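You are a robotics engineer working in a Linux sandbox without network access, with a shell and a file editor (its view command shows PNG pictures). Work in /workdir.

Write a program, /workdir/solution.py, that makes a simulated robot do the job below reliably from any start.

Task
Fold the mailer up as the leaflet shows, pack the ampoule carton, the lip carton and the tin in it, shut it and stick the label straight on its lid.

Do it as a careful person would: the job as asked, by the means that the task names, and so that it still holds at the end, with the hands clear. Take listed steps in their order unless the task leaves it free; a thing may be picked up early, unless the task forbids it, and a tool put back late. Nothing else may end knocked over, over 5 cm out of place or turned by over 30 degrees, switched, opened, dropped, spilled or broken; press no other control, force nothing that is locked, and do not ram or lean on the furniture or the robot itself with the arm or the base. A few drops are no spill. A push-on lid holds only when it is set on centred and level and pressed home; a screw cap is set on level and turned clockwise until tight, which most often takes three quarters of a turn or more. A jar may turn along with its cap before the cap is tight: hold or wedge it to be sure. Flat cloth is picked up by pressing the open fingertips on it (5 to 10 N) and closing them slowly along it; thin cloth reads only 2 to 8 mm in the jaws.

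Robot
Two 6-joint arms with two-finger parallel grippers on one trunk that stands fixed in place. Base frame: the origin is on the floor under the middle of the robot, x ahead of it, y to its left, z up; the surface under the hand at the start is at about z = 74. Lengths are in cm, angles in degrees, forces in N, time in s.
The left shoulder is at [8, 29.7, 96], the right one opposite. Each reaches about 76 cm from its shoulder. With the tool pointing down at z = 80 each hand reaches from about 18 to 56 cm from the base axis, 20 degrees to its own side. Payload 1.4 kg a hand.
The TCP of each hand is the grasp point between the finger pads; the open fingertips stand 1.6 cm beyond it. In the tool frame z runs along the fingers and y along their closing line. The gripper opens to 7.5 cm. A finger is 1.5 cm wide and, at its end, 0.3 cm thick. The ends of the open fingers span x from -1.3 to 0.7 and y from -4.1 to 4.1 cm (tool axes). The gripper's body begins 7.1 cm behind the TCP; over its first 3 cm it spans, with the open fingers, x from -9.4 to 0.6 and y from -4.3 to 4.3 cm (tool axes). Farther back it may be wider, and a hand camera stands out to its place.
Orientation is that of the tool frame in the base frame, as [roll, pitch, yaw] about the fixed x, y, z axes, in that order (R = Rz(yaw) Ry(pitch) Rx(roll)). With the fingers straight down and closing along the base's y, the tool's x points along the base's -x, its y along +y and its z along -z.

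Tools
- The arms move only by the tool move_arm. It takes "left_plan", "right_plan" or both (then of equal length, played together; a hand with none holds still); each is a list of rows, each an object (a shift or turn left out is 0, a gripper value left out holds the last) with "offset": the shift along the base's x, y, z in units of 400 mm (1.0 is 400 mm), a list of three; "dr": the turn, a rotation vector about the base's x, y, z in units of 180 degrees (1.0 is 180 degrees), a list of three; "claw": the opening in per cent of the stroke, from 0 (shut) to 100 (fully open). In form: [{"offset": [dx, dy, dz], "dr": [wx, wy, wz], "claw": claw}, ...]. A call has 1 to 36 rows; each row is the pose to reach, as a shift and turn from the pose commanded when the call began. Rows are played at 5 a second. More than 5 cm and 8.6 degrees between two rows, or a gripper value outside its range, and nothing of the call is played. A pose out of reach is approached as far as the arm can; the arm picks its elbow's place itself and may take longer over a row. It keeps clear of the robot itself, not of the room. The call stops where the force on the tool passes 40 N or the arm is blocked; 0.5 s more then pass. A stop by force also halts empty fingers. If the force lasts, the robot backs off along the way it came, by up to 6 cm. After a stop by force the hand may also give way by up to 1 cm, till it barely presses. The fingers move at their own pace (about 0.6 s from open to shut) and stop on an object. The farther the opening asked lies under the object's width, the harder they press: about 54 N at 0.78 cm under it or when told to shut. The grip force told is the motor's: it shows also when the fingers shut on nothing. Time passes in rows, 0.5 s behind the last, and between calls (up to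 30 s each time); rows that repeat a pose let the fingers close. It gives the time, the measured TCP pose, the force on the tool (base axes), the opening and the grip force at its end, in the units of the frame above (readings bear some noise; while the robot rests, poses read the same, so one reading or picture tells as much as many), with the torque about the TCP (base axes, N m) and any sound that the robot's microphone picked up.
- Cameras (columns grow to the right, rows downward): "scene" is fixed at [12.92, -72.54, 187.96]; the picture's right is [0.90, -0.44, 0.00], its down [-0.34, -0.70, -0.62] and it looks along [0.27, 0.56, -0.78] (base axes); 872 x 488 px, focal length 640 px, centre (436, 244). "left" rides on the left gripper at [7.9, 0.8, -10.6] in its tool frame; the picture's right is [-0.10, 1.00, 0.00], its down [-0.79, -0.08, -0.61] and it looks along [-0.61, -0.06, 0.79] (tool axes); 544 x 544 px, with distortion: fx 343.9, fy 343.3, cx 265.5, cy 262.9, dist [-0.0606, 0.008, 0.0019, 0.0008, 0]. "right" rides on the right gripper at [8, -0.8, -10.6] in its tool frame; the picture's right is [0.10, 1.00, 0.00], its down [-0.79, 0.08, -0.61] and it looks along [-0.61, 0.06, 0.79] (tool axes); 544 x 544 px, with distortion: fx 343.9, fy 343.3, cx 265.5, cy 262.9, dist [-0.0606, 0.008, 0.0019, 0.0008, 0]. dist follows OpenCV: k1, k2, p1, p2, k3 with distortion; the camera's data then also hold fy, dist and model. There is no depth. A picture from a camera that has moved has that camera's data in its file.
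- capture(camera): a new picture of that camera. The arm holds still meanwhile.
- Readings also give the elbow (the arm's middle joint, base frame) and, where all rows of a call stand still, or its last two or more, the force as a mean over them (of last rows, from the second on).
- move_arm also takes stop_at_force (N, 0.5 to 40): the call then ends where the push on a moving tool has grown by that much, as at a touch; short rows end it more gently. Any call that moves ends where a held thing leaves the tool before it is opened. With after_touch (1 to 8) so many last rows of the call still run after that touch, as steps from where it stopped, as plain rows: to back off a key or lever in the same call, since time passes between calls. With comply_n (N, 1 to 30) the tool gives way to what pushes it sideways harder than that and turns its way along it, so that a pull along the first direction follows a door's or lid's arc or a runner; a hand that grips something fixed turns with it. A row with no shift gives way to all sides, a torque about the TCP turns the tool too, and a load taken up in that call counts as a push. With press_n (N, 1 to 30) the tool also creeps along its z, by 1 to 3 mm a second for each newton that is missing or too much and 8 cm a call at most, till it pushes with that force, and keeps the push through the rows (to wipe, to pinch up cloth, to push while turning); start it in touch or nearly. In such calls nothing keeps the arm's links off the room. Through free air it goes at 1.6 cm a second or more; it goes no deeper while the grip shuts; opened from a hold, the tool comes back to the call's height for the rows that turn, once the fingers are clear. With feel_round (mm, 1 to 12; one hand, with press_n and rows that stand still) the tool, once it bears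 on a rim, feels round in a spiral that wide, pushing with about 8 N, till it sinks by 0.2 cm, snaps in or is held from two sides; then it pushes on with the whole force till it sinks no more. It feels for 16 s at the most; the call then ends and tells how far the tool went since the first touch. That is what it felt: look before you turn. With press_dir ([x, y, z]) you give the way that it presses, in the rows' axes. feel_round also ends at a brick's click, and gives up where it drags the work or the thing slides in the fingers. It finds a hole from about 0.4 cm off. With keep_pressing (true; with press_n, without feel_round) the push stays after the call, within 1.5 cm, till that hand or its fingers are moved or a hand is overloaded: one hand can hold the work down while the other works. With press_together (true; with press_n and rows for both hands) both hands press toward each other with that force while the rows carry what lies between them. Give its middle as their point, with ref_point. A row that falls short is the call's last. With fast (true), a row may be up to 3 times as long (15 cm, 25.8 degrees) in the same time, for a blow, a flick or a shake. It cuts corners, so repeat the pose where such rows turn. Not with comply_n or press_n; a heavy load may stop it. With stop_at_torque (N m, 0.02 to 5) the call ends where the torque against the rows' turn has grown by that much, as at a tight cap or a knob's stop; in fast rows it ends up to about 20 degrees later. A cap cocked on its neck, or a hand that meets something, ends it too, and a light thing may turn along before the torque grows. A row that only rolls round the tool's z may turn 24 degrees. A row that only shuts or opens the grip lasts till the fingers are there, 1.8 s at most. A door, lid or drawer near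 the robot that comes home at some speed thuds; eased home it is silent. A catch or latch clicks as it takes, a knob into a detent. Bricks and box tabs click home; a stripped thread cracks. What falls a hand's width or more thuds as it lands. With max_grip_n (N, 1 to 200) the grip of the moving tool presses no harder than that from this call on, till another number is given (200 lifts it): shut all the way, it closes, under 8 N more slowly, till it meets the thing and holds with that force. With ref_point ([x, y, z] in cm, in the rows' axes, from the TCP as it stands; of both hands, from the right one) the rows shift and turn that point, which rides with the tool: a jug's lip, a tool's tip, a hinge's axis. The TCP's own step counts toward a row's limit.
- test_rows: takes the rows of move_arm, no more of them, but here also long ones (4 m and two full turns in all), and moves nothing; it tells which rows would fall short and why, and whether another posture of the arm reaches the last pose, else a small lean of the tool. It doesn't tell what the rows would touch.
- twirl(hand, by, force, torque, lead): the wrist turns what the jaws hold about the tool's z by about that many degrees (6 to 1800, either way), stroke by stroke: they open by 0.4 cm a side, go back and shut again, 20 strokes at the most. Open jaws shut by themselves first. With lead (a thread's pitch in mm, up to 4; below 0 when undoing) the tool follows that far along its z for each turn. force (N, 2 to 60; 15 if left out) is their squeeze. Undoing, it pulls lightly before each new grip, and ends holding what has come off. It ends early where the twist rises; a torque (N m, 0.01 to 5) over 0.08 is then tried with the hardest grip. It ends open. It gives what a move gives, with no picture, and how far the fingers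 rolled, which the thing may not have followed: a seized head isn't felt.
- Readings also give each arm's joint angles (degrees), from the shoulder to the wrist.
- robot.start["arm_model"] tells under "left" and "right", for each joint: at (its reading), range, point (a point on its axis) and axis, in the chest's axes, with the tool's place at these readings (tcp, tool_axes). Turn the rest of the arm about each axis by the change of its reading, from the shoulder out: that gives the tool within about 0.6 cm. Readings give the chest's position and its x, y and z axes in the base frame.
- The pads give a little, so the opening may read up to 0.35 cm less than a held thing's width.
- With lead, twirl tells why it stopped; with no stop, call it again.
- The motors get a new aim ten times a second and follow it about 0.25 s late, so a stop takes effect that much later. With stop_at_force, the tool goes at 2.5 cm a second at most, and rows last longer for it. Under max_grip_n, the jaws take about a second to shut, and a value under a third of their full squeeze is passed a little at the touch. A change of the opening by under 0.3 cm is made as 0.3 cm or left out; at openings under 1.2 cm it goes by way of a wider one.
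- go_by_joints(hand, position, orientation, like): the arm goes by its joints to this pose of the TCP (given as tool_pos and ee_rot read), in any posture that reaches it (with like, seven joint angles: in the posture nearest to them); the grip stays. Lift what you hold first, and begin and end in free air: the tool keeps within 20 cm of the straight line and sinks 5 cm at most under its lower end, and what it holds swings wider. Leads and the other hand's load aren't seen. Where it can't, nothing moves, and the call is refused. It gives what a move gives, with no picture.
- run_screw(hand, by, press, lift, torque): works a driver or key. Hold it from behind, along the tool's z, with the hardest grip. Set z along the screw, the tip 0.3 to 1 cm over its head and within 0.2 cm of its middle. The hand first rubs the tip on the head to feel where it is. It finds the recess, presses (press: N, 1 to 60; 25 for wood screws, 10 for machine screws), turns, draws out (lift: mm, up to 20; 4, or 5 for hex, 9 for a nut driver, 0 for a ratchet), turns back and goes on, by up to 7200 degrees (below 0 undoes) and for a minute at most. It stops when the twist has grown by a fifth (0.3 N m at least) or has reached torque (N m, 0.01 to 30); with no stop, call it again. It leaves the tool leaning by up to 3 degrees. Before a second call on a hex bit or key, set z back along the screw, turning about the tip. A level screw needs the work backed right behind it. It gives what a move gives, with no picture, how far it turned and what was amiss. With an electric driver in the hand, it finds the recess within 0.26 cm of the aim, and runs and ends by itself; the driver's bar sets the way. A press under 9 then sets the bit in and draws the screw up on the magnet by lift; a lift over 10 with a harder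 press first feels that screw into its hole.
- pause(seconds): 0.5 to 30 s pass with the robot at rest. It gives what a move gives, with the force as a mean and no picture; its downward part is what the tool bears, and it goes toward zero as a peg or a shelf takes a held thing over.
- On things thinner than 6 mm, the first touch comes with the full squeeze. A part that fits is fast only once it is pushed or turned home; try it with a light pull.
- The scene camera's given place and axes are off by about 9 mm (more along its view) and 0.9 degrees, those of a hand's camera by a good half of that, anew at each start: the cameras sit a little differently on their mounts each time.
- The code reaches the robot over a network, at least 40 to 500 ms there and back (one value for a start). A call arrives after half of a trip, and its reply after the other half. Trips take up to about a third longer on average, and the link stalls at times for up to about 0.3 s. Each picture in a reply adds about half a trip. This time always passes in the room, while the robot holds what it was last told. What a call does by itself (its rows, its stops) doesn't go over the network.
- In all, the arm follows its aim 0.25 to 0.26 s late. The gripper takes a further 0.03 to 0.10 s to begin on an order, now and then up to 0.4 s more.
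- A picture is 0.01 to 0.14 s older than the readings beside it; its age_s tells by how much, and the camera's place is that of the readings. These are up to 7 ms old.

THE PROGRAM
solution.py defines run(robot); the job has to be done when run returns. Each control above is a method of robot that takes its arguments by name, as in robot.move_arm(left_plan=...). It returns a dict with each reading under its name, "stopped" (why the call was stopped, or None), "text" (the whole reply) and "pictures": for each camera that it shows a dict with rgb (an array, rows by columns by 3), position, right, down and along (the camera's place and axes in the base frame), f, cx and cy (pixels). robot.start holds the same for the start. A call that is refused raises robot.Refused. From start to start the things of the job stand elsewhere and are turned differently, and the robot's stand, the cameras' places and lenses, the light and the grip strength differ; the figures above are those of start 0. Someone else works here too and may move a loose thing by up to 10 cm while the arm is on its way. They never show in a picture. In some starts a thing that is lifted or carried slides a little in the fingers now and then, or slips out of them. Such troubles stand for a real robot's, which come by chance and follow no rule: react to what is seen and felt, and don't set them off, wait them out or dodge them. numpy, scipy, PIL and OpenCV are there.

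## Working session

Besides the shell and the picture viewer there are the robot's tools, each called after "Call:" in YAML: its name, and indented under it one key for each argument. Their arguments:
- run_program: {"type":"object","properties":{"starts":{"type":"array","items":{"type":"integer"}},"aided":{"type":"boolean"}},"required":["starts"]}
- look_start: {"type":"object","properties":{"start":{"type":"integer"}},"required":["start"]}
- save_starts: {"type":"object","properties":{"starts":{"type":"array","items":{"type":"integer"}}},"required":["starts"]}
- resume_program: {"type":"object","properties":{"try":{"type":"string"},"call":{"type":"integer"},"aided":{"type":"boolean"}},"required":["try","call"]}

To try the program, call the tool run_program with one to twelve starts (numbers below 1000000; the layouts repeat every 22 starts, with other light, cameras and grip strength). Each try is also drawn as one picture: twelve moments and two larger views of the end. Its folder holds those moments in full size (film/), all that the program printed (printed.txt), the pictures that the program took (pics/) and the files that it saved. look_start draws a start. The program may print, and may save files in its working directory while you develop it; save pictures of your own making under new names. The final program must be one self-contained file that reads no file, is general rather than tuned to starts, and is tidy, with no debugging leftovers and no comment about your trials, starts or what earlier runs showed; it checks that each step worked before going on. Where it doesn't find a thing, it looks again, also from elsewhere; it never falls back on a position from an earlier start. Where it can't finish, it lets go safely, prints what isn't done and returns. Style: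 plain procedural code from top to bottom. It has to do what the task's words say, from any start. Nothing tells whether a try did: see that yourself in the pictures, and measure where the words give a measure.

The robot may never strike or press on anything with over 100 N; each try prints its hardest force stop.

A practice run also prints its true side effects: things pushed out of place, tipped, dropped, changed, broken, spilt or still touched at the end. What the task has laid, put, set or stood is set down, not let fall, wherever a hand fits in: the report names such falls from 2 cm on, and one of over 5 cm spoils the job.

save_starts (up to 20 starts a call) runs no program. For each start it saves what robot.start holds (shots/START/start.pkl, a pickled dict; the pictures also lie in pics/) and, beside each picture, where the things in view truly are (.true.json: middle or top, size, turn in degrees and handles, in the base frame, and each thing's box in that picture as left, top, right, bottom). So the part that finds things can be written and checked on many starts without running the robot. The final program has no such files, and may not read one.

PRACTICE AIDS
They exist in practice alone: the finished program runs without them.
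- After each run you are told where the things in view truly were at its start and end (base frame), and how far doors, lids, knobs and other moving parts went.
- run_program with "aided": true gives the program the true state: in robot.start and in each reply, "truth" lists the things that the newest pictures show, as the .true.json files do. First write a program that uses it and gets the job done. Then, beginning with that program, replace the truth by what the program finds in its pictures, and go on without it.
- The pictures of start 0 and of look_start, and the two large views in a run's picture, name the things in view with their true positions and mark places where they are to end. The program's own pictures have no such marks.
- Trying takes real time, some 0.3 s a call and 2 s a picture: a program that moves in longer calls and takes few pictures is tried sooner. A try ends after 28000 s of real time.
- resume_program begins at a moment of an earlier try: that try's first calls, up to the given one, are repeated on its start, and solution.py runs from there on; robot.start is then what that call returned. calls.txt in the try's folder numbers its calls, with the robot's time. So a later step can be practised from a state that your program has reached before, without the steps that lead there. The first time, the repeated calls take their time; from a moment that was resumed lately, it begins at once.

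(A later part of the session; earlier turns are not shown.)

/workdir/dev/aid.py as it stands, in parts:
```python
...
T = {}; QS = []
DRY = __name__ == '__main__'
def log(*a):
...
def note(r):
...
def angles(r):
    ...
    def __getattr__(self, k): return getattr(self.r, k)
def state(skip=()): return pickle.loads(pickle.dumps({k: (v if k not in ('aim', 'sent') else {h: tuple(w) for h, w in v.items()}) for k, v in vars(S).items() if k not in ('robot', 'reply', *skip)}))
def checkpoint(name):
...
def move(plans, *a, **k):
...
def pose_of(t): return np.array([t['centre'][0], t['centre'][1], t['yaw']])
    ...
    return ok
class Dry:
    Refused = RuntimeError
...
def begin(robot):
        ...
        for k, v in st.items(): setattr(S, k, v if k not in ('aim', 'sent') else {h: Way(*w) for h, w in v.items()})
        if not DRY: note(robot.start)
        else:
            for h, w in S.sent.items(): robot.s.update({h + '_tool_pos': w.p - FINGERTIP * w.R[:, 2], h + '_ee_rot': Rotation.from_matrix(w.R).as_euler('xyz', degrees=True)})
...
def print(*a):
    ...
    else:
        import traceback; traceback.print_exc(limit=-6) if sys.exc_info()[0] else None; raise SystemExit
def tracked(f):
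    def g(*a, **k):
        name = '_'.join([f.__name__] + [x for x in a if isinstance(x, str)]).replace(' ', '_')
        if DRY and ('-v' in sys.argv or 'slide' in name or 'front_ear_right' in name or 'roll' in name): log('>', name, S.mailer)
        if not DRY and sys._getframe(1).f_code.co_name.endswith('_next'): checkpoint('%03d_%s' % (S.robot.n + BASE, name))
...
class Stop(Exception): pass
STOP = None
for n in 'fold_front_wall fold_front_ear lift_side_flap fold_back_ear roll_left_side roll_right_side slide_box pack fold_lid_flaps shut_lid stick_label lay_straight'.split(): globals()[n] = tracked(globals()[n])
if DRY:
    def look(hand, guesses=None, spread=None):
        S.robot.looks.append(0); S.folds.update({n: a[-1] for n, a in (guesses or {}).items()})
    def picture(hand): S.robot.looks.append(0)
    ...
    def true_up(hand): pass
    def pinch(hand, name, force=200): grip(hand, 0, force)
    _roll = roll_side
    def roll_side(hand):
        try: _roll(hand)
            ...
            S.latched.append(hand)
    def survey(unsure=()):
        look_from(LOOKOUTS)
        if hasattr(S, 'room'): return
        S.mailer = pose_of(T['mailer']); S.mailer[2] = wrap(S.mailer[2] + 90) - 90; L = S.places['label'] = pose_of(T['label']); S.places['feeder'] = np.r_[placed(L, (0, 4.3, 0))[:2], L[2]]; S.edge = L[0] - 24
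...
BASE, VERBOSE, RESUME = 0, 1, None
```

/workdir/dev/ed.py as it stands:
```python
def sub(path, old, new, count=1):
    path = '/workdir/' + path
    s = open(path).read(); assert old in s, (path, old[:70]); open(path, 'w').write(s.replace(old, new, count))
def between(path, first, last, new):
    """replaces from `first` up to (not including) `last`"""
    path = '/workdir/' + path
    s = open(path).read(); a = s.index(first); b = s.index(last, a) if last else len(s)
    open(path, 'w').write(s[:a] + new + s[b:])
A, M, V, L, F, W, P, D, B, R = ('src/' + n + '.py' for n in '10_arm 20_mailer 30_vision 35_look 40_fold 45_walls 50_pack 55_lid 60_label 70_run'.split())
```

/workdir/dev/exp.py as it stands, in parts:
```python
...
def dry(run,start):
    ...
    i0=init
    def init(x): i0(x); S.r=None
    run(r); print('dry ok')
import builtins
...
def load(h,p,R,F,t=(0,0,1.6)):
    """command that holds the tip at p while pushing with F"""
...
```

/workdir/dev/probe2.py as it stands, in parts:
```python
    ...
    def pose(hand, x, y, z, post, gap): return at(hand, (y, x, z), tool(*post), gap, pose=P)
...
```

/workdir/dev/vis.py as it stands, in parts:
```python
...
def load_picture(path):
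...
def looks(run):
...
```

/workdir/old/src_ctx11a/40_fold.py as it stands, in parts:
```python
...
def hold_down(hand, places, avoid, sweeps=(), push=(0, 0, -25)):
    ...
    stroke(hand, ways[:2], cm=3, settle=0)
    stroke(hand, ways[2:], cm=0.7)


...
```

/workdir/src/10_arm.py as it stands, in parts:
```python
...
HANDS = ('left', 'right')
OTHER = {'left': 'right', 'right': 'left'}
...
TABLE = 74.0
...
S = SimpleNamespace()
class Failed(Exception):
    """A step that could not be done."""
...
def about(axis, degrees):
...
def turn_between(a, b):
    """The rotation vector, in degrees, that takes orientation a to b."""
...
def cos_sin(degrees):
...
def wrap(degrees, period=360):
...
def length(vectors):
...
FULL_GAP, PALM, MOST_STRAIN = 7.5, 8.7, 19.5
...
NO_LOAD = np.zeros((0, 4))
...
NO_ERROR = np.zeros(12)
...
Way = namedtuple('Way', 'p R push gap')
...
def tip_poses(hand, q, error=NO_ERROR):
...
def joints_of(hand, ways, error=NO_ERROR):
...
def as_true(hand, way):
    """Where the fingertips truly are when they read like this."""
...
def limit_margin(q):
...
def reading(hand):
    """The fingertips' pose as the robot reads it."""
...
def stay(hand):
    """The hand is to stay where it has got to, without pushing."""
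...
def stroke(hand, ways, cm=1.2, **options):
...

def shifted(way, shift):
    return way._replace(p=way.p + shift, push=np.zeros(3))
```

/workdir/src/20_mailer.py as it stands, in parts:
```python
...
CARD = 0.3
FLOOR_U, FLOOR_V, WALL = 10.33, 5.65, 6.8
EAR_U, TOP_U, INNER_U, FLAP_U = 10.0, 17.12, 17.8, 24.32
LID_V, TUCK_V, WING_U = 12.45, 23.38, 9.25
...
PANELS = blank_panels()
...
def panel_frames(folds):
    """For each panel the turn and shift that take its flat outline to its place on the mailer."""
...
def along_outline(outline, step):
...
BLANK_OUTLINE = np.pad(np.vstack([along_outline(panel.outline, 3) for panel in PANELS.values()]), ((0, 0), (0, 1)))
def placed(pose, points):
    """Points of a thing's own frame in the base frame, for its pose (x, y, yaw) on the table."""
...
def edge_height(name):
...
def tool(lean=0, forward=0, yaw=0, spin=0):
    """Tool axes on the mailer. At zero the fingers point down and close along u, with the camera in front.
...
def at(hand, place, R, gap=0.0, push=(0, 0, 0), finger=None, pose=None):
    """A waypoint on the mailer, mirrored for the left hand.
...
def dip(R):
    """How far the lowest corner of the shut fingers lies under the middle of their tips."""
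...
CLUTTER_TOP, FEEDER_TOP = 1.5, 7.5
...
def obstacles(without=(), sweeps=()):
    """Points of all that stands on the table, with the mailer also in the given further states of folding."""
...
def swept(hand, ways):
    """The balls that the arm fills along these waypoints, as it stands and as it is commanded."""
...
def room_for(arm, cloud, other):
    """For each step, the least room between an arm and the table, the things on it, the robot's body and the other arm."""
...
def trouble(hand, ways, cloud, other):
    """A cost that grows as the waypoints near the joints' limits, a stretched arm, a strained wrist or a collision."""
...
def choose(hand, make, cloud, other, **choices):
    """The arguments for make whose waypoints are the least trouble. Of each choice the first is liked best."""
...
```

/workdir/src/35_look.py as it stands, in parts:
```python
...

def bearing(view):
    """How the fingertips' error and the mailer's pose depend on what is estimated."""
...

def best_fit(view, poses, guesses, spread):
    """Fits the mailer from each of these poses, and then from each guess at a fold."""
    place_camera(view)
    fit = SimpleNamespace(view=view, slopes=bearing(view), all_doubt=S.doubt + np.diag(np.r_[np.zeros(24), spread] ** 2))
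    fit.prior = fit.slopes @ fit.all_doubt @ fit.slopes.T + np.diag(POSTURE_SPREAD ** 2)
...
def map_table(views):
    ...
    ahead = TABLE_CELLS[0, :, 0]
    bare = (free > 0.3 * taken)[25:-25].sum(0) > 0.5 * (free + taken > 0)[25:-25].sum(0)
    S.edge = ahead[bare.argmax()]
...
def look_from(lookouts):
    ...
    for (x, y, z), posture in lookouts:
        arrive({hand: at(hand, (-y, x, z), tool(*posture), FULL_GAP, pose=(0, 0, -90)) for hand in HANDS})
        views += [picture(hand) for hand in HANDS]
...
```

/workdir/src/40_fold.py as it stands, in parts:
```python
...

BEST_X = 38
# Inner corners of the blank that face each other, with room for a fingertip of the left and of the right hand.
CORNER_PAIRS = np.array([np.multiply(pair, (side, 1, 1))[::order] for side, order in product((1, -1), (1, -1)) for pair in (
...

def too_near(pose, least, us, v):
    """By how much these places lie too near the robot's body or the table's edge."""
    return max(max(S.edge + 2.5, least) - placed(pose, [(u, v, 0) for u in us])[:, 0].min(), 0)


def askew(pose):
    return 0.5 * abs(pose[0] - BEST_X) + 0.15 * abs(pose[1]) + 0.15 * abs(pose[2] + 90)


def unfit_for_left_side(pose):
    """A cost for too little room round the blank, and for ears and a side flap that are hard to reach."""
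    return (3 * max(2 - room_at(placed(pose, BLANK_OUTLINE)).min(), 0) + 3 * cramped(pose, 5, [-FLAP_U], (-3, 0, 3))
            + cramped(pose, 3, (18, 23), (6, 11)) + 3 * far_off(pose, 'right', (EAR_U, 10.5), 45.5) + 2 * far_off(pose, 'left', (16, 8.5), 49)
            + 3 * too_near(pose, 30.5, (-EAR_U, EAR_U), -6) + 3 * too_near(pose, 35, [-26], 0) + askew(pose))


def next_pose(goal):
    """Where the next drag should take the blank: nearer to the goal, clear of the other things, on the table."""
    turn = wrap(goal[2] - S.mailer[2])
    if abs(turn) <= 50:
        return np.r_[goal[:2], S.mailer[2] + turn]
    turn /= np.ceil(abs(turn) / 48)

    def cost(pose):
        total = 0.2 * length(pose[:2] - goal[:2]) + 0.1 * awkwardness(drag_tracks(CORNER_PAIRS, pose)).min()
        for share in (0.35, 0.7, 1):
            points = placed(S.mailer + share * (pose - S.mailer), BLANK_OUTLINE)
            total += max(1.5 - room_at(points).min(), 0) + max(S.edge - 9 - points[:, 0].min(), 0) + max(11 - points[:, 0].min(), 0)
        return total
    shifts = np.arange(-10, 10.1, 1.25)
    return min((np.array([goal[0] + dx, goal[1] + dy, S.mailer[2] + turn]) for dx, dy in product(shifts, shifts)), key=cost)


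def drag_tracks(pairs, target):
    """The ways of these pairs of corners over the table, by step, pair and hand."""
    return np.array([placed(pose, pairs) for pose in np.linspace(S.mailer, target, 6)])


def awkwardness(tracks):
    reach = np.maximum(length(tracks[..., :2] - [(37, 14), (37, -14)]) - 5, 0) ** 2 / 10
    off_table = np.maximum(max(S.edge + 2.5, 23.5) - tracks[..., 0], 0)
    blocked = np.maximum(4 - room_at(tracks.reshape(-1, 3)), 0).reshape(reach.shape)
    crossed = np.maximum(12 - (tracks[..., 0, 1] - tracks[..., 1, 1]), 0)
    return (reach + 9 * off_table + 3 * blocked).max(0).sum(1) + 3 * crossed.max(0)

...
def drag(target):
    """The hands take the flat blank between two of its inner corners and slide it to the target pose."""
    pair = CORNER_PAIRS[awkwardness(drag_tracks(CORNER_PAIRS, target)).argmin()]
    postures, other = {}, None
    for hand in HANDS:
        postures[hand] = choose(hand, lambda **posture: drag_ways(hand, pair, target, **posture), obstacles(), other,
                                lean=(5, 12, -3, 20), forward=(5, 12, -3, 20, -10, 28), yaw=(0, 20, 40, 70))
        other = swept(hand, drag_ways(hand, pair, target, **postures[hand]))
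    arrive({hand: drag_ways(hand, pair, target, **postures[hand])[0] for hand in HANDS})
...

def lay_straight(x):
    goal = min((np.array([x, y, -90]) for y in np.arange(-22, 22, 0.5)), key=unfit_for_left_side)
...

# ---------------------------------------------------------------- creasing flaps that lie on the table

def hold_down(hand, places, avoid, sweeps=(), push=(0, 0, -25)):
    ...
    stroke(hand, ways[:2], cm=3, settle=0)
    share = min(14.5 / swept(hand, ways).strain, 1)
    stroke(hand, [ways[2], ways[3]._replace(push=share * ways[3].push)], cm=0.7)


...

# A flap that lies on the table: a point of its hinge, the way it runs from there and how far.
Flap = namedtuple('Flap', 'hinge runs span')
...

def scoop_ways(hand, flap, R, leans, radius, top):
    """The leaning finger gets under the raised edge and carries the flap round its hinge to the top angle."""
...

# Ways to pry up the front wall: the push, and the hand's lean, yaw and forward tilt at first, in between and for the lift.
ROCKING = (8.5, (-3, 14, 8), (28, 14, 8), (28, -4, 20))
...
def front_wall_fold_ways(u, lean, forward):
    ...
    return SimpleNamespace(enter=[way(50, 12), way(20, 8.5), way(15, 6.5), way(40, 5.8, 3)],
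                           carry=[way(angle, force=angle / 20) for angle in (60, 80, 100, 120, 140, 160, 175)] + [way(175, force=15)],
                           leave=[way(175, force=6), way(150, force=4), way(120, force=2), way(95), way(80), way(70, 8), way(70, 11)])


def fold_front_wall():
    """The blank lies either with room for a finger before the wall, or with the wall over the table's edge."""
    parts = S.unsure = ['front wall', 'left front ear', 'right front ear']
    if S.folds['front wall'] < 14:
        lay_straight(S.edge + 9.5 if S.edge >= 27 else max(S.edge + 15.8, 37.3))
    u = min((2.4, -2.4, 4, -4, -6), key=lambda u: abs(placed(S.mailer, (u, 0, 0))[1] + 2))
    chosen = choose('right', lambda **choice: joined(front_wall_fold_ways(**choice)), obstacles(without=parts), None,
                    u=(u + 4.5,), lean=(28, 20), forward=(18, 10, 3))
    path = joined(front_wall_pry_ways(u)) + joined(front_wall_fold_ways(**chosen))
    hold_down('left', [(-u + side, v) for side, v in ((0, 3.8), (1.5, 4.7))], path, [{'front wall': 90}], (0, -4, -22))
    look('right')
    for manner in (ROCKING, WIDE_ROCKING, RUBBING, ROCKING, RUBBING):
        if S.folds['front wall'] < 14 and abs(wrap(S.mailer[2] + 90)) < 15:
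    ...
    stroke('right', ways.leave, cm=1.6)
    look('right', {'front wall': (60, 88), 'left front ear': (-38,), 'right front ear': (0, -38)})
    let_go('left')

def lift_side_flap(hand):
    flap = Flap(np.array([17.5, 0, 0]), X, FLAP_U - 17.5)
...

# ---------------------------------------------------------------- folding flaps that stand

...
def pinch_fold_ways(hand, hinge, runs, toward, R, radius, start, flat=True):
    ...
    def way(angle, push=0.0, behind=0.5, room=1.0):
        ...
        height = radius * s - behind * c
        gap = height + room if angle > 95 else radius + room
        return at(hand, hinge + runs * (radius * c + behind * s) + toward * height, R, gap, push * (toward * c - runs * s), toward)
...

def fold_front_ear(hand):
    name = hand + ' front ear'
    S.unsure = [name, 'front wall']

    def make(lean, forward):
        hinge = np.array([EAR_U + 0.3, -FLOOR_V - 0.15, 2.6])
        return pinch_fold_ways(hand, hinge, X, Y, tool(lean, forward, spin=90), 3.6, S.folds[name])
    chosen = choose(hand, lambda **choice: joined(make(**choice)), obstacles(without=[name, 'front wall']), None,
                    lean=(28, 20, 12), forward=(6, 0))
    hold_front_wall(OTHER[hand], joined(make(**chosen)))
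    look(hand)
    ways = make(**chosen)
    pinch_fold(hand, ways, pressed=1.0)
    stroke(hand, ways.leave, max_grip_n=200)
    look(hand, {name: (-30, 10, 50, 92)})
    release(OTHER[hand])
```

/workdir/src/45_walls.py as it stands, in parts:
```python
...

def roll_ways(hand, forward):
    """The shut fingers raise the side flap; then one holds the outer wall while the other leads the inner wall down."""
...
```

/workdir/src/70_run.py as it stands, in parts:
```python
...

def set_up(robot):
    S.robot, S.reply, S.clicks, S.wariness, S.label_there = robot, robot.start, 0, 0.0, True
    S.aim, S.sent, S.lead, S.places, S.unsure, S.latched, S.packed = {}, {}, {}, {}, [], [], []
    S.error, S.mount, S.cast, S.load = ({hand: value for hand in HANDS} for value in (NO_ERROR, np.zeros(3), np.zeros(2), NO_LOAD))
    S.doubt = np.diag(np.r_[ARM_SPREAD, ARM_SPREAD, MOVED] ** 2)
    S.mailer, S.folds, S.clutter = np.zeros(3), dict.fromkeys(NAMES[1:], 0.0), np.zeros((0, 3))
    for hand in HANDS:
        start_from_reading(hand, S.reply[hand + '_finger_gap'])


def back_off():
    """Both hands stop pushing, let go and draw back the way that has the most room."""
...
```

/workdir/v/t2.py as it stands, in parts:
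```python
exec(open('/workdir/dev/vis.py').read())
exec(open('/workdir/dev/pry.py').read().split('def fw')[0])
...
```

```bash
cd /workdir && cat > /tmp/e2.py <<'E'
import sys; sys.path.insert(0,'/workdir/dev')
from ed import *
sub(L, "bare = (free > 0.3 * taken)[25:-25].sum(0) > 0.5 * (free + taken > 0)[25:-25].sum(0)", "bare = (free > 3 * taken)[25:-25].sum(0) > 0.6 * (free + taken > 0)[25:-25].sum(0) + 5")
between(L, "def bearing(view):", "def best_fit", '''def bearing(hand, read):
    """How the error of fingertips that read like this, and the mailer's pose, depend on what is estimated."""
    q, tips = joints_of(hand, [read]), as_true(hand, read)
    p, R = tip_poses(hand, q + 0.01 * np.eye(6), S.error[hand])
    slopes = np.zeros((9, 27))
    slopes[:6, PARTS[hand]] = np.c_[np.c_[p - tips.p, turn_between(tips.R, R)].T / 0.01, np.eye(6)]
    slopes[6:, PARTS['mailer']] = np.eye(3)
    return slopes


def first_doubt():
    """The joints may be off by degrees, but the resting fingertips only by millimetres."""
    doubt = np.diag(np.r_[ARM_SPREAD, ARM_SPREAD, MOVED] ** 2)
    slopes = np.vstack([bearing(hand, reading(hand))[:3] for hand in HANDS])
    return doubt - doubt @ slopes.T @ np.linalg.solve(slopes @ doubt @ slopes.T + 0.35 ** 2 * np.eye(6), slopes @ doubt)


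''')
sub(L, "slopes=bearing(view),", "slopes=bearing(view.hand, view.read[view.hand]),")
between(R, "def set_up", "def back_off", '''def set_up(robot):
    S.robot, S.reply, S.clicks, S.wariness, S.label_there = robot, robot.start, 0, 0.0, True
    S.aim, S.lead, S.places, S.unsure, S.latched, S.packed = {}, {}, {}, [], [], []
    S.error, S.mount, S.cast, S.load, S.bears_at = (dict.fromkeys(HANDS, value) for value in (NO_ERROR, np.zeros(3), np.zeros(2), NO_LOAD, 0))
    S.mailer, S.folds, S.clutter = np.zeros(3), dict.fromkeys(NAMES[1:], 0.0), np.zeros((0, 3))
    S.sent, S.doubt = {hand: reading(hand) for hand in HANDS}, first_doubt()
    for hand in HANDS:
        stay(hand)


''')
E
python3 /tmp/e2.py; cat > /tmp/t.py <<'E'
exec(open('/workdir/dev/vis.py').read())
import os
class Rb: pass
for d in sorted(glob.glob('/workdir/runs/071*')+glob.glob('/workdir/runs/067_start1[24]')+glob.glob('/workdir/runs/067_start4')):
    run=d.split('/')[-1]; L=looks(run)[:6]; k=int(run.split('start')[1])
    out=run
    for new in (0,1):
        rb=Rb(); rb.start=pickle.load(open(f'/workdir/shots/{k}/start.pkl','rb')); set_up(rb)
        if not new: S.doubt=np.diag(np.r_[ARM_SPREAD, ARM_SPREAD, MOVED] ** 2)
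        views=[]
        for l in L: S.reply=dict(l['reply']); views.append(view_of(l['camera'], load_picture(l['file'])))
        for hand in HANDS:
            errors = [error for error in (mount_error(view) for view in views if view.hand == hand) if error is not None]
            S.mount[hand] = np.median(errors, 0) if errors else S.mount[hand]
        find_mailer(views)
        for v in views: place_camera(v)
        t=L[-1]['truth']['mailer']; dd=S.mailer-[*t['centre'][:2],t['yaw']]; dd[2]=wrap(dd[2])
        out+=f'  M {dd}'
        if find_label([v for v in views if v.hand=='right']):
            t=L[-1]['truth']['label']; out+=f" L {S.places['label']-[*t['centre'][:2],t['yaw']]}"
    print(out)
E
time python3 /tmp/t.py
```

```text
067_start12  M [-0.56 -0.12  0.03] L [-0.78  0.15  1.77]  M [-0.27 -0.03  0.02] L [-0.5   0.22  1.76]
067_start14  M [-1.52  0.19  0.49] L [-1.31  0.3   0.05]  M [-0.25 -0.45  0.07] L [-0.34 -0.39 -0.52]
067_start4  M [-0.89 -0.14  0.04] L [-1.08  0.11 -0.47]  M [-0.11 -0.19  0.21] L [-0.24  0.14 -0.34]
071_start0  M [-0.21 -0.3  -0.33] L [-0.48 -0.21 -0.78]  M [-0.24  0.    0.32] L [-0.19  0.29 -0.12]
071_start10  M [-0.3  -0.14 -0.46] L [-0.2   0.08  0.65]  M [-0.23 -0.16 -0.64] L [-0.3   0.09  0.5 ]
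071_start11  M [-0.91  0.38  0.78] L [-0.46  0.6   1.48]  M [-0.21 -0.08  0.23] L [-0.1   0.16  0.92]
071_start15  M [-1.53 -0.43 -0.29] L [-1.81 -0.26  0.49]  M [-0.1  -0.16  0.03] L [-0.2  -0.09  0.84]
071_start2  M [-0.8  -0.21 -0.07] L [-0.84 -0.15 -0.09]  M [-0.52  0.15 -0.02] L [-0.54  0.21 -0.07]
071_start20  M [-0.5  -0.02  0.27] L [-0.34  0.02  0.64]  M [-0.42  0.09 -0.22] L [-0.44  0.14  0.18]
071_start6  M [ 0.67  0.14 -0.07]  M [-0.01 -0.39 -0.03]
071_start9  M [1.03 0.33 0.37] L [ 0.96  0.48 -0.68]  M [-0.01 -0.4   0.54] L [ 0.   -0.16 -0.47]
real	0m50.391s
user	1m4.857s
sys	0m2.558s
```

```bash
cd /workdir && cat > /tmp/e3.py <<'E'
import sys; sys.path.insert(0,'/workdir/dev')
from ed import *
sub(F, "BEST_X = 38\n", "BEST_X = 38.5\n")
between(F, "def too_near(", "def next_pose", '''def too_near(pose, least, us, v):
    """By how much these places lie too near the robot's body."""
    return max(least - placed(pose, [(u, v, 0) for u in us])[:, 0].min(), 0)


def askew(pose):
    return 0.5 * abs(pose[0] - BEST_X) + 0.15 * abs(pose[1]) + 0.15 * abs(pose[2] + 90)


# Costs for a pose of the mailer that leaves too little room for a piece of work, or puts it out of reach.

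def unfit_for_front_wall(pose):
    """The blank lies either with room for a finger before the wall, or with the wall over the table's edge."""
    x = max(S.edge + (8.5 if S.edge >= 29.5 else 15.5), BEST_X)
    return (3 * max(abs(pose[0] - x) - 0.3, 0) + 0.7 * max(abs(wrap(pose[2] + 90)) - 1, 0) + far_off(pose, 'left', (4, 4), 49)
            + far_off(pose, 'right', (0, -8), 45) + 2 * max(2 - room_at(placed(pose, BLANK_OUTLINE)).min(), 0))


def unfit_for_front_ears(pose):
    return 3 * too_near(pose, 31, (-EAR_U, EAR_U), -6) + 2 * cramped(pose, 2, (-16, 16, 22), (-11, -6))


def unfit_for_back_ears(pose):
    return (3 * cramped(pose, 3, (-17, 18, 24), (5, 12))
            + sum(2 * far_off(pose, hand, (16, 8.5), 50) + 2 * far_off(pose, hand, (4, 4), 53) for hand in HANDS))


def unfit_for_left_wall(pose):
    return (3 * cramped(pose, 5, [-FLAP_U], (-3, 0, 3)) + 3 * far_off(pose, 'right', (EAR_U, 10.5), 46.5)
            + 2 * far_off(pose, 'left', (3, 0), 52) + 3 * too_near(pose, 36.5, (-26, -FLOOR_U), 0))


def unfit_for_right_wall(pose):
    return (3 * cramped(pose, 4, (26, 31, 36), (-5, 0, 5, 9)) + 2 * far_off(pose, 'left', (3, 0), 47)
            + 2 * far_off(pose, 'right', (FLOOR_U, 3), 50) + 3 * too_near(pose, 36.5, (-FLOOR_U, 26), 0))


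def unfit_for_lid(pose):
    return (3 * cramped(pose, 3, (22, 28), (0, 6, 12)) + 3 * too_near(pose, 37.5, (-FLOOR_U, FLOOR_U), 0) + 0.3 * max(abs(pose[2] + 90) - 5, 0)
            + sum(2 * far_off(pose, hand, (2, 6), 50) for hand in HANDS))


''')
sub(F, '''    blocked = np.maximum(4 - room_at(tracks.reshape(-1, 3)), 0).reshape(reach.shape)
''', '''    blocked = np.maximum(4 - room_at(tracks.reshape(-1, 3)), 0).reshape(reach.shape)
    blocked = blocked + 0.5 * np.maximum(17 - length(tracks[..., :2] - S.places['feeder'][:2]), 0)
''')
sub(F, '''    """The hands take the flat blank between two of its inner corners and slide it to the target pose."""
    pair = CORNER_PAIRS[awkwardness(drag_tracks(CORNER_PAIRS, target)).argmin()]
''', '''    """The hands take the flat blank between two of its inner corners and slide it to the target pose.

    They go a little farther than that, for the play that the fingers have in the corners.
    """
    pair = CORNER_PAIRS[awkwardness(drag_tracks(CORNER_PAIRS, target)).argmin()]
    target = target + (target - S.mailer) / max(length(placed(target, pair) - placed(S.mailer, pair)).mean(), 0.5)
''')
between(F, "def lay_straight(x):", "# ---------------------------------------------------------------- creasing", '''def lay_straight():
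    poses = [np.array([x, y, -90]) for x, y in product(np.arange(36, 50, 0.5), np.arange(-22, 22, 1.0))]
    goal = min(poses, key=lambda pose: unfit_for_front_wall(pose) + 0.3 * (unfit_for_back_ears(pose) + unfit_for_left_wall(pose) + askew(pose)))
    for tries in range(9):
        if unfit_for_front_wall(S.mailer) < unfit_for_front_wall(goal) + 2.5 + 0.5 * tries:
            return
        drag(next_pose(goal))
        if not find_mailer([picture(hand) for hand in HANDS]) and not find_mailer(look_from(LOOKOUTS[1:2])):
            raise Failed('the blank was lost from sight')
    raise Failed('the blank could not be laid straight')


''')
sub(F, '''    share = min(14.5 / swept(hand, ways).strain, 1)
    stroke(hand, [ways[2], ways[3]._replace(push=share * ways[3].push)], cm=0.7)
''', '''    stroke(hand, ways[2:], cm=0.7)
''')
between(F, "def scoop_ways(", "# Ways to pry up", '''def pry_up(hand, name, flap, postures, hold_places, then=(), sweeps=()):
    """Lifts a flap's edge off the table while the other hand holds the blank down, clear also of the waypoints that follow."""
    R = choose(hand, lambda R: joined(pry_ways(hand, flap, R)), obstacles(without=[name]), None, R=postures)['R']
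    hold_down(OTHER[hand], hold_places, [*joined(pry_ways(hand, flap, R)), *then], sweeps)
    stroke(hand, pry_ways(hand, flap, R).over, cm=3)
    look(hand, spread=STILL)
    for _ in range(5):
        if edge_height(name) < RAISED:
            pry(hand, flap, R)
            look(hand, {name: (S.folds[name], 16)})
    if edge_height(name) < RAISED:
        raise Failed(f'the {name} did not come off the table')


def scoop_ways(hand, flap, R, leans):
    """The leaning finger gets under the raised edge and carries the flap round its hinge until it lies flat."""
    def way(angle, distance, push=(0, 0, 0)):
        tilted = leaning(flap, R, np.interp(angle, (0, 70), leans))
        return at(hand, round_hinge(flap, angle, distance, lowest=dip(tilted) + 0.15), tilted, push=push)
    span, radius = flap.span, 3.5
    return SimpleNamespace(
        enter=[way(30, span + 3), way(0, span + 1.5), way(0, span - 0.6), way(20, span - 0.9), way(40, span - 1.4)],
        carry=[way(angle, radius) for angle in np.linspace(60, 172, 8)] + [way(175, radius, -4 * Z)],
        leave=[way(150, radius), way(120, radius), way(95, radius + 0.5), way(72, span + 0.5), way(62, span + 4)])


''')
sub(F, "# A flap that lies on the table:", "# The height of an edge that a finger can get under.\nRAISED = 1.3\n# A flap that lies on the table:")
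sub(F, "for angle in (60, 80, 100, 120, 140, 160, 175)] + [way(175, force=15)]", "for angle in (60, 80, 100, 120, 140, 158, 171)] + [way(171, force=13)]")
sub(F, "leave=[way(175, force=6)", "leave=[way(171, force=6)")
between(F, "def fold_front_wall():", "    look('right')\n    for manner", '''def fold_front_wall():
    """The fingers keep beside the wall's notch, and the left hand holds the floor about in line with their push."""
    parts = S.unsure = ['front wall', 'left front ear', 'right front ear']
    if S.folds['front wall'] < 14:
        lay_straight()
    u = min((2.4, -2.4, -4, -6), key=lambda u: abs(placed(S.mailer, (u, 0, 0))[1]))
    chosen = choose('right', lambda **choice: joined(front_wall_fold_ways(**choice)), obstacles(without=parts), None,
                    u=(u + 4.5 if u > -3 else -3.6,), lean=(28, 20), forward=(18, 10, 3))
    path = joined(front_wall_pry_ways(u)) + joined(front_wall_fold_ways(**chosen))
    hold_down('left', [(-u + side, v) for side, v in ((0, 3.8), (1.2, 4.7), (2.4, 4.7))], path, [{'front wall': 90}], (0, -4, -22))
''')
sub(F, "'left front ear': (-38,), 'right front ear': (0, -38)})", "'left front ear': (-38,), 'right front ear': (-38,)})")
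between(F, "def lift_side_flap(hand):", "# ---------------------------------------------------------------- folding flaps that stand", '')
sub(F, "gap = height + room if angle > 95 else radius + room", "gap = (max(height, 0.6) if angle < 90 else height) + room")
E
python3 /tmp/e3.py; grep -n "def pinch_fold_ways" -A12 src/40_fold.py
```

```text
321:def pinch_fold_ways(hand, hinge, runs, toward, R, radius, start, flat=True):
322-    """One open finger leads a standing flap round its hinge; both may then press it flat on the panel it hangs on."""
323-    def way(angle, push=0.0, behind=0.5, room=1.0):
324-        c, s = cos_sin(angle)
325-        height = radius * s - behind * c
326-        gap = (max(height, 0.6) if angle < 90 else height) + room
327-        return at(hand, hinge + runs * (radius * c + behind * s) + toward * height, R, gap, push * (toward * c - runs * s), toward)
328-
329-    def off(near):
330-        return shifted(near, -6.5 * near.R[:, 2])
331-    first = min(start, 20) - 20
332-    entry = way(first, behind=1.3, room=2.2)
333-    parts = SimpleNamespace(enter=[off(entry), entry], carry=[way(angle, 1) for angle in (*np.linspace(first + 30, 90, 7), 105, 120)])
```

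```bash
cd /workdir && cat > /tmp/e4.py <<'E'
import sys; sys.path.insert(0,'/workdir/dev')
from ed import *
s=open('/workdir/'+F).read()
a=s.index('# ---------------------------------------------------------------- folding flaps that stand')
b=s.index('def pinch(hand')
standing=s[a:b]
open('/workdir/'+F,'w').write(s[:a].rstrip()+'\n')
open('/workdir/src/42_slide.py','w').write('''

# ---------------------------------------------------------------- holding and sliding the mailer by its walls

def latched(hand):
    """A side wall stays upright only when its tabs are in."""
    return S.folds[hand + ' outer wall'] > 75


def side_of(hand):
    return [f'{hand} {name}' for name in ('outer wall', 'wall top', 'inner wall', 'front ear', 'back ear')]


def pinch(hand, name, force=200):
    grip(hand, 0, force, wait=0.2)
    if reading(hand).gap < 0.1:
        raise Failed(f'the {hand} hand missed the {name}')


def release(hand, gap=3, back=7):
    stroke(hand, [shifted(S.aim[hand], 0)], settle=0)
    grip(hand, gap)
    stroke(hand, [shifted(S.aim[hand], back * Z)], cm=2.5, settle=0)


def hold_front_wall(hand, avoid):
    """Takes the front wall from above, sets it a little short of upright and presses it on the table."""
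    def make(u, lean):
        R = about(X, 4) @ tool(lean, spin=90)
        return [at(hand, (u, -FLOOR_V - 0.25, z), R, gap, (0, 0, -down))
                for z, gap, down in ((10, 4, 0), (7, 4, 0), (4.5, 3, 0), (4.5, 0, 0), (4.5, 0, 14))]
    chosen = choose(hand, make, obstacles(without=['front wall']), swept(OTHER[hand], avoid), u=(3.5, 5, 6.2), lean=(15, 25, 35))
    arrive({hand: make(**chosen)[0], OTHER[hand]: avoid[0]})
    look(hand)
    ways = make(**chosen)
    stroke(hand, ways[:3], cm=2.5)
    pinch(hand, 'front wall')
    stroke(hand, ways[4:])


def hold_side_wall(hand, avoid):
    """Pinches a finished side wall from above and presses it on the table."""
    def make(forward, lean):
        return [at(hand, (FLOOR_U - 0.35, -0.5, z), tool(lean, forward), gap, (0, 0, -down))
                for z, gap, down in ((10.5, 3.4, 0), (7.5, 3.4, 0), (2.8, 3.4, 0), (2.8, 0, 0), (2.8, 0, 10))]
    chosen = choose(hand, make, obstacles(without=side_of(hand)), swept(OTHER[hand], avoid), forward=(28, 24, 20, 34), lean=(0, 5))
    arrive({hand: make(**chosen)[0], OTHER[hand]: avoid[0]})
    look(hand)
    ways = make(**chosen)
    stroke(hand, ways[:3], cm=2)
    pinch(hand, 'side wall')
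    stroke(hand, ways[4:])


def slide_box(target):
    """Slides the mailer toward the target pose by a wall that stands."""
    hand = 'left' if target[1] + S.mailer[1] > 0 or latched('left') and not latched('right') else 'right'
    (hold_side_wall if latched(hand) else hold_front_wall)(hand, [parked(OTHER[hand], S.aim[OTHER[hand]].gap)])
    held, turn = S.aim[hand], np.clip(wrap(target[2] - S.mailer[2]), -30, 30)
    target, place = np.r_[target[:2], S.mailer[2] + turn], (held.p - placed(S.mailer, np.zeros(3))) @ about(Z, S.mailer[2])
    stroke(hand, [held._replace(push=-2 * Z), Way(placed(target, place), about(Z, turn) @ held.R, -2 * Z, 0)])
    S.mailer = target
    release(hand)
    look(hand)


def make_room(unfit, *later):
    """Unless it lies well enough, slides the mailer to where it suits the next work and, if that can be, the later work."""
    frames = panel_frames(S.folds)
    outline = np.vstack([along_outline(panel.outline, 3) @ frames[name][0][:, :2].T + frames[name][1] for name, panel in PANELS.items()])
    poses = np.array([*product(np.arange(BEST_X - 2, BEST_X + 6), np.arange(-21, 25, 1.5), (-110, -100, -90, -80, -70))])

    def cost(pose):
        return (unfit(pose) + 3 * max(1.5 - room_at(placed(pose, outline)).min(), 0) + 0.5 * max(abs(wrap(pose[2] + 90)) - 20, 0)
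                + 4 * too_near(pose, S.edge + 2, (-FLOOR_U, FLOOR_U), -FLOOR_V))
    for bearable in (3, 6):
        if cost(S.mailer) > bearable:
            best = min(poses, key=lambda pose: cost(pose) + 0.4 * sum(other(pose) for other in later) + askew(pose))
            if cost(S.mailer) > cost(best) + bearable:
                slide_box(best)
''')
open('/workdir/src/44_ears.py','w').write('\n\n'+standing+'''def fold_front_ear(hand):
    make_room(unfit_for_front_ears, unfit_for_back_ears, unfit_for_left_wall)
    name = hand + ' front ear'

    def make(lean, forward):
        hinge = np.array([EAR_U + 0.3, -FLOOR_V - 0.15, 2.6])
        return pinch_fold_ways(hand, hinge, X, Y, tool(lean, forward, spin=90), 3.6, min(S.folds[name], -20))
    chosen = choose(hand, lambda **choice: joined(make(**choice)), obstacles(without=[name, 'front wall']), None,
                    lean=(28, 20, 12), forward=(6, 0))
    S.unsure = [name, 'front wall']
    hold_front_wall(OTHER[hand], joined(make(**chosen)))
    look(hand)
    ways = make(**chosen)
    pinch_fold(hand, ways, pressed=1.0)
    stroke(hand, ways.leave, max_grip_n=200)
    look(hand, {name: (-30, 10, 50, 92)})
    release(OTHER[hand])


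def fold_back_ear(hand):
    """The ear is folded flat on the lying back wall, so that it springs back to upright."""
    make_room(unfit_for_back_ears, unfit_for_left_wall)
    name, flap = hand + ' back ear', Flap(np.array([EAR_U, 8.5, 0]), X, 5.1)
    postures = [tool(0, forward, yaw) for yaw in (0, 15, 25) for forward in (8, 15, 22)]
    chosen = choose(hand, lambda **choice: joined(scoop_ways(hand, flap, **choice)), obstacles(without=[name]), None,
                    R=postures, leans=[(45, 45), (35, 40), (25, 35)])
    S.unsure = [name]
    pry_up(hand, name, flap, postures, [(3, 4), (5, 3.5)], joined(scoop_ways(hand, flap, **chosen)), [{name: 90}, {name: 130}])
    ways = scoop_ways(hand, flap, **chosen)
    stroke(hand, ways.enter[:1], cm=3, settle=0)
    stroke(hand, ways.enter[1:] + ways.carry, settle=8)
    stroke(hand, ways.leave, cm=1.8)
    look(hand, {name: (20, 55, 96)})
    let_go(OTHER[hand])
''')
between(W, "def roll_ways(", None, '''def lift_side_flap(hand):
    S.unsure = side_of(hand)[:3]
    postures = [tool(0, forward, yaw) for yaw in (0, 15) for forward in (5, 12, 18)]
    pry_up(hand, hand + ' inner wall', Flap(np.array([17.5, 0, 0]), X, FLAP_U - 17.5), postures, [(3, 0), (5, 0), (1, 0)])
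    stroke(hand, [shifted(S.aim[hand], 5 * Z)], cm=2.5, settle=0)
    let_go(OTHER[hand])


# The hand that rolls a side wall keeps at this place along it, with its fingers tilted forward, clear of the lid's wing.
ROLL_V, ROLL_TILT = 3.2, 45


def roll_ways(hand, tilt):
    """The shut fingers raise the side flap; then one holds the outer wall while the other leads the inner wall down."""
    flap = Flap(np.array([FLOOR_U, ROLL_V, 0]), X, FLAP_U - FLOOR_U)

    def behind(angle, radius, lean, gap):
        R = tool(lean, np.interp(angle, (25, 72), (tilt, ROLL_TILT)))
        return at(hand, round_hinge(flap, angle, radius, lowest=0.65), R, gap, finger=Z)

    def astride(outer, inner):
        across = np.array(inner) - outer
        R = tool(np.degrees(np.arctan2(across[1], -across[0])), ROLL_TILT)
        return at(hand, ((outer[0] + inner[0]) / 2, ROLL_V, (outer[1] + inner[1]) / 2), R, length(across))
    return SimpleNamespace(
        enter=[behind(25, 18, 45, 0), behind(0, 16, 45, 0), behind(0, 12, 45, 0)],
        carry=[behind(20, 11.3, 50, 0), behind(40, 10.8, 58, 2.5), behind(55, 10.6, 62, 5), behind(72, 10.6, 62, 7.3),
               behind(88, 10.6, 62, 7.3), astride((10.5, 3.6), (7.2, 10.2))],
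        roll=[astride((10.45, 3.6), (6.1, 8.8)), astride((10.45, 3.6), (5.7, 7.1)), astride((10.45, 3.6), (6, 5.4)),
              astride((10.45, 3.4), (6.8, 3.7)), seating_way(hand, 3.4), seating_way(hand, 1.5)])


def seating_way(hand, gap, down=0):
    """The fingers lie astride the double wall, so low down that the palm comes onto its top."""
    return at(hand, (FLOOR_U + 0.1 - max(gap, 0.9) / 2, ROLL_V, 1.4 if down else 2), tool(0, ROLL_TILT), gap, (0, 0, -down))


def plan_roll(hand, other):
    return choose(hand, lambda tilt: joined(roll_ways(hand, tilt)), obstacles(without=side_of(hand)), other, tilt=(28, 24, 20, 15))['tilt']


def roll_side(hand, tilt):
    """The palm presses on the rolled wall while the fingers, squeezing lightly, bring its tabs over the floor's slots."""
    parts = side_of(hand)
    S.unsure = parts[:3] + ['back wall', 'right back ear'] * (hand == 'left')
    travel(hand, roll_ways(hand, tilt).enter[0])
    look(hand)
    ways, clicks = roll_ways(hand, tilt), S.clicks
    stroke(hand, ways.enter, cm=1.8)
    stroke(hand, ways.carry + ways.roll)
    S.folds.update(zip(parts, (48, 35, 55)))
    S.bears_at[hand] = PALM
    for gap, down in ((0, 0), (1.4, 0), (0.92, 0), (0.92, 21), (0.5, 21), (1.4, 21), (0.92, 27), (0.5, 27), (1.4, 27), (0, 8), (1.4, 27)):
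        if S.clicks == clicks:
            stroke(hand, [seating_way(hand, gap, down)], cm=0.7, settle=2)
    stroke(hand, [seating_way(hand, 1.4, 5)])
    S.bears_at[hand] = 0
    if S.clicks == clicks:
        raise Failed(f'the tabs of the {hand} wall did not click home')
    S.folds.update(zip(parts, (90, 90, 90, 90, 90)))
    S.unsure = []


def build_left_wall():
    """The right hand holds the back wall up by its ear until the left side wall holds it."""
    make_room(unfit_for_left_wall)
    if edge_height('left inner wall') < RAISED:
        lift_side_flap('left')
    S.unsure = ['back wall', 'right back ear']
    raise_back_wall('right')
    stroke('right', [S.aim['right']._replace(push=-9 * Z)])
    roll_side('left', plan_roll('left', standing('right')))
    stroke('right', [shifted(S.aim['right'], 0)])
    grip('right', 3)
    here = S.aim['right']
    stroke('right', [shifted(here, 3 * Z - 4 * here.R[:, 2]), shifted(here, 8 * Z - 6 * here.R[:, 2])], cm=2)
    release('left', back=8)
    look('right', {'back wall': (87,), 'right back ear': (90,)})


def build_right_wall():
    make_room(unfit_for_right_wall, unfit_for_lid)
    if edge_height('right inner wall') < RAISED:
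        lift_side_flap('right')
    tilt = plan_roll('right', None)
    hold_side_wall('left', joined(roll_ways('right', tilt)))
    roll_side('right', tilt)
    release('left')
    release('right', back=8)
    look('right')


def fold_next():
    """Takes the next step of folding the box. Tells whether there was one left."""
    ears = [(hand, end) for end in ('front', 'back') for hand in HANDS[::-1] if S.folds[f'{hand} {end} ear'] < 68 and not latched('left')]
    if S.folds['front wall'] < 74:
        fold_front_wall()
    elif ears:
        (fold_front_ear if ears[0][1] == 'front' else fold_back_ear)(ears[0][0])
    elif not latched('left'):
        build_left_wall()
    elif not latched('right'):
        build_right_wall()
    else:
        return False
    return True
''')
E
python3 /tmp/e4.py
cat > src/50_pack.py <<'E'


# ---------------------------------------------------------------- packing

STACK_V = 0.7


def stack_height():
    return CARD + sum(GOODS[name][2] for name in S.packed)


def inside_by(name, pose):
    """By how much one of the goods keeps within the room that the lid's flaps leave in the box."""
    u, v, _ = ((placed(pose, body_of(name, 0)) - placed(S.mailer, np.zeros(3))) @ about(Z, S.mailer[2])).T
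    return min(8.6 - abs(u).max(), v.min() + 4.4, 5.9 - v.max())


def sighting(views, name):
    """Where these views show one of the goods, in the box or outside it: its pose and the height of its underside; or None."""
    for bottom in (stack_height(), TRAY_FLOOR):
        pose = find_good(views, name, bottom)
        if pose is not None and (inside_by(name, pose) > -3) == (bottom != TRAY_FLOOR):
            return pose, bottom
    return None


def search_for(name):
    seen = sighting(S.views, name)
    if not seen:
        arrive({'left': at('left', (4, -1, 17), tool(12, 0, 0, 90), FULL_GAP), 'right': parked('right', FULL_GAP)})
        seen = sighting([look('left')], name) or sighting(look_from(LOOKOUTS + FURTHER_LOOKOUTS), name)
    if not seen:
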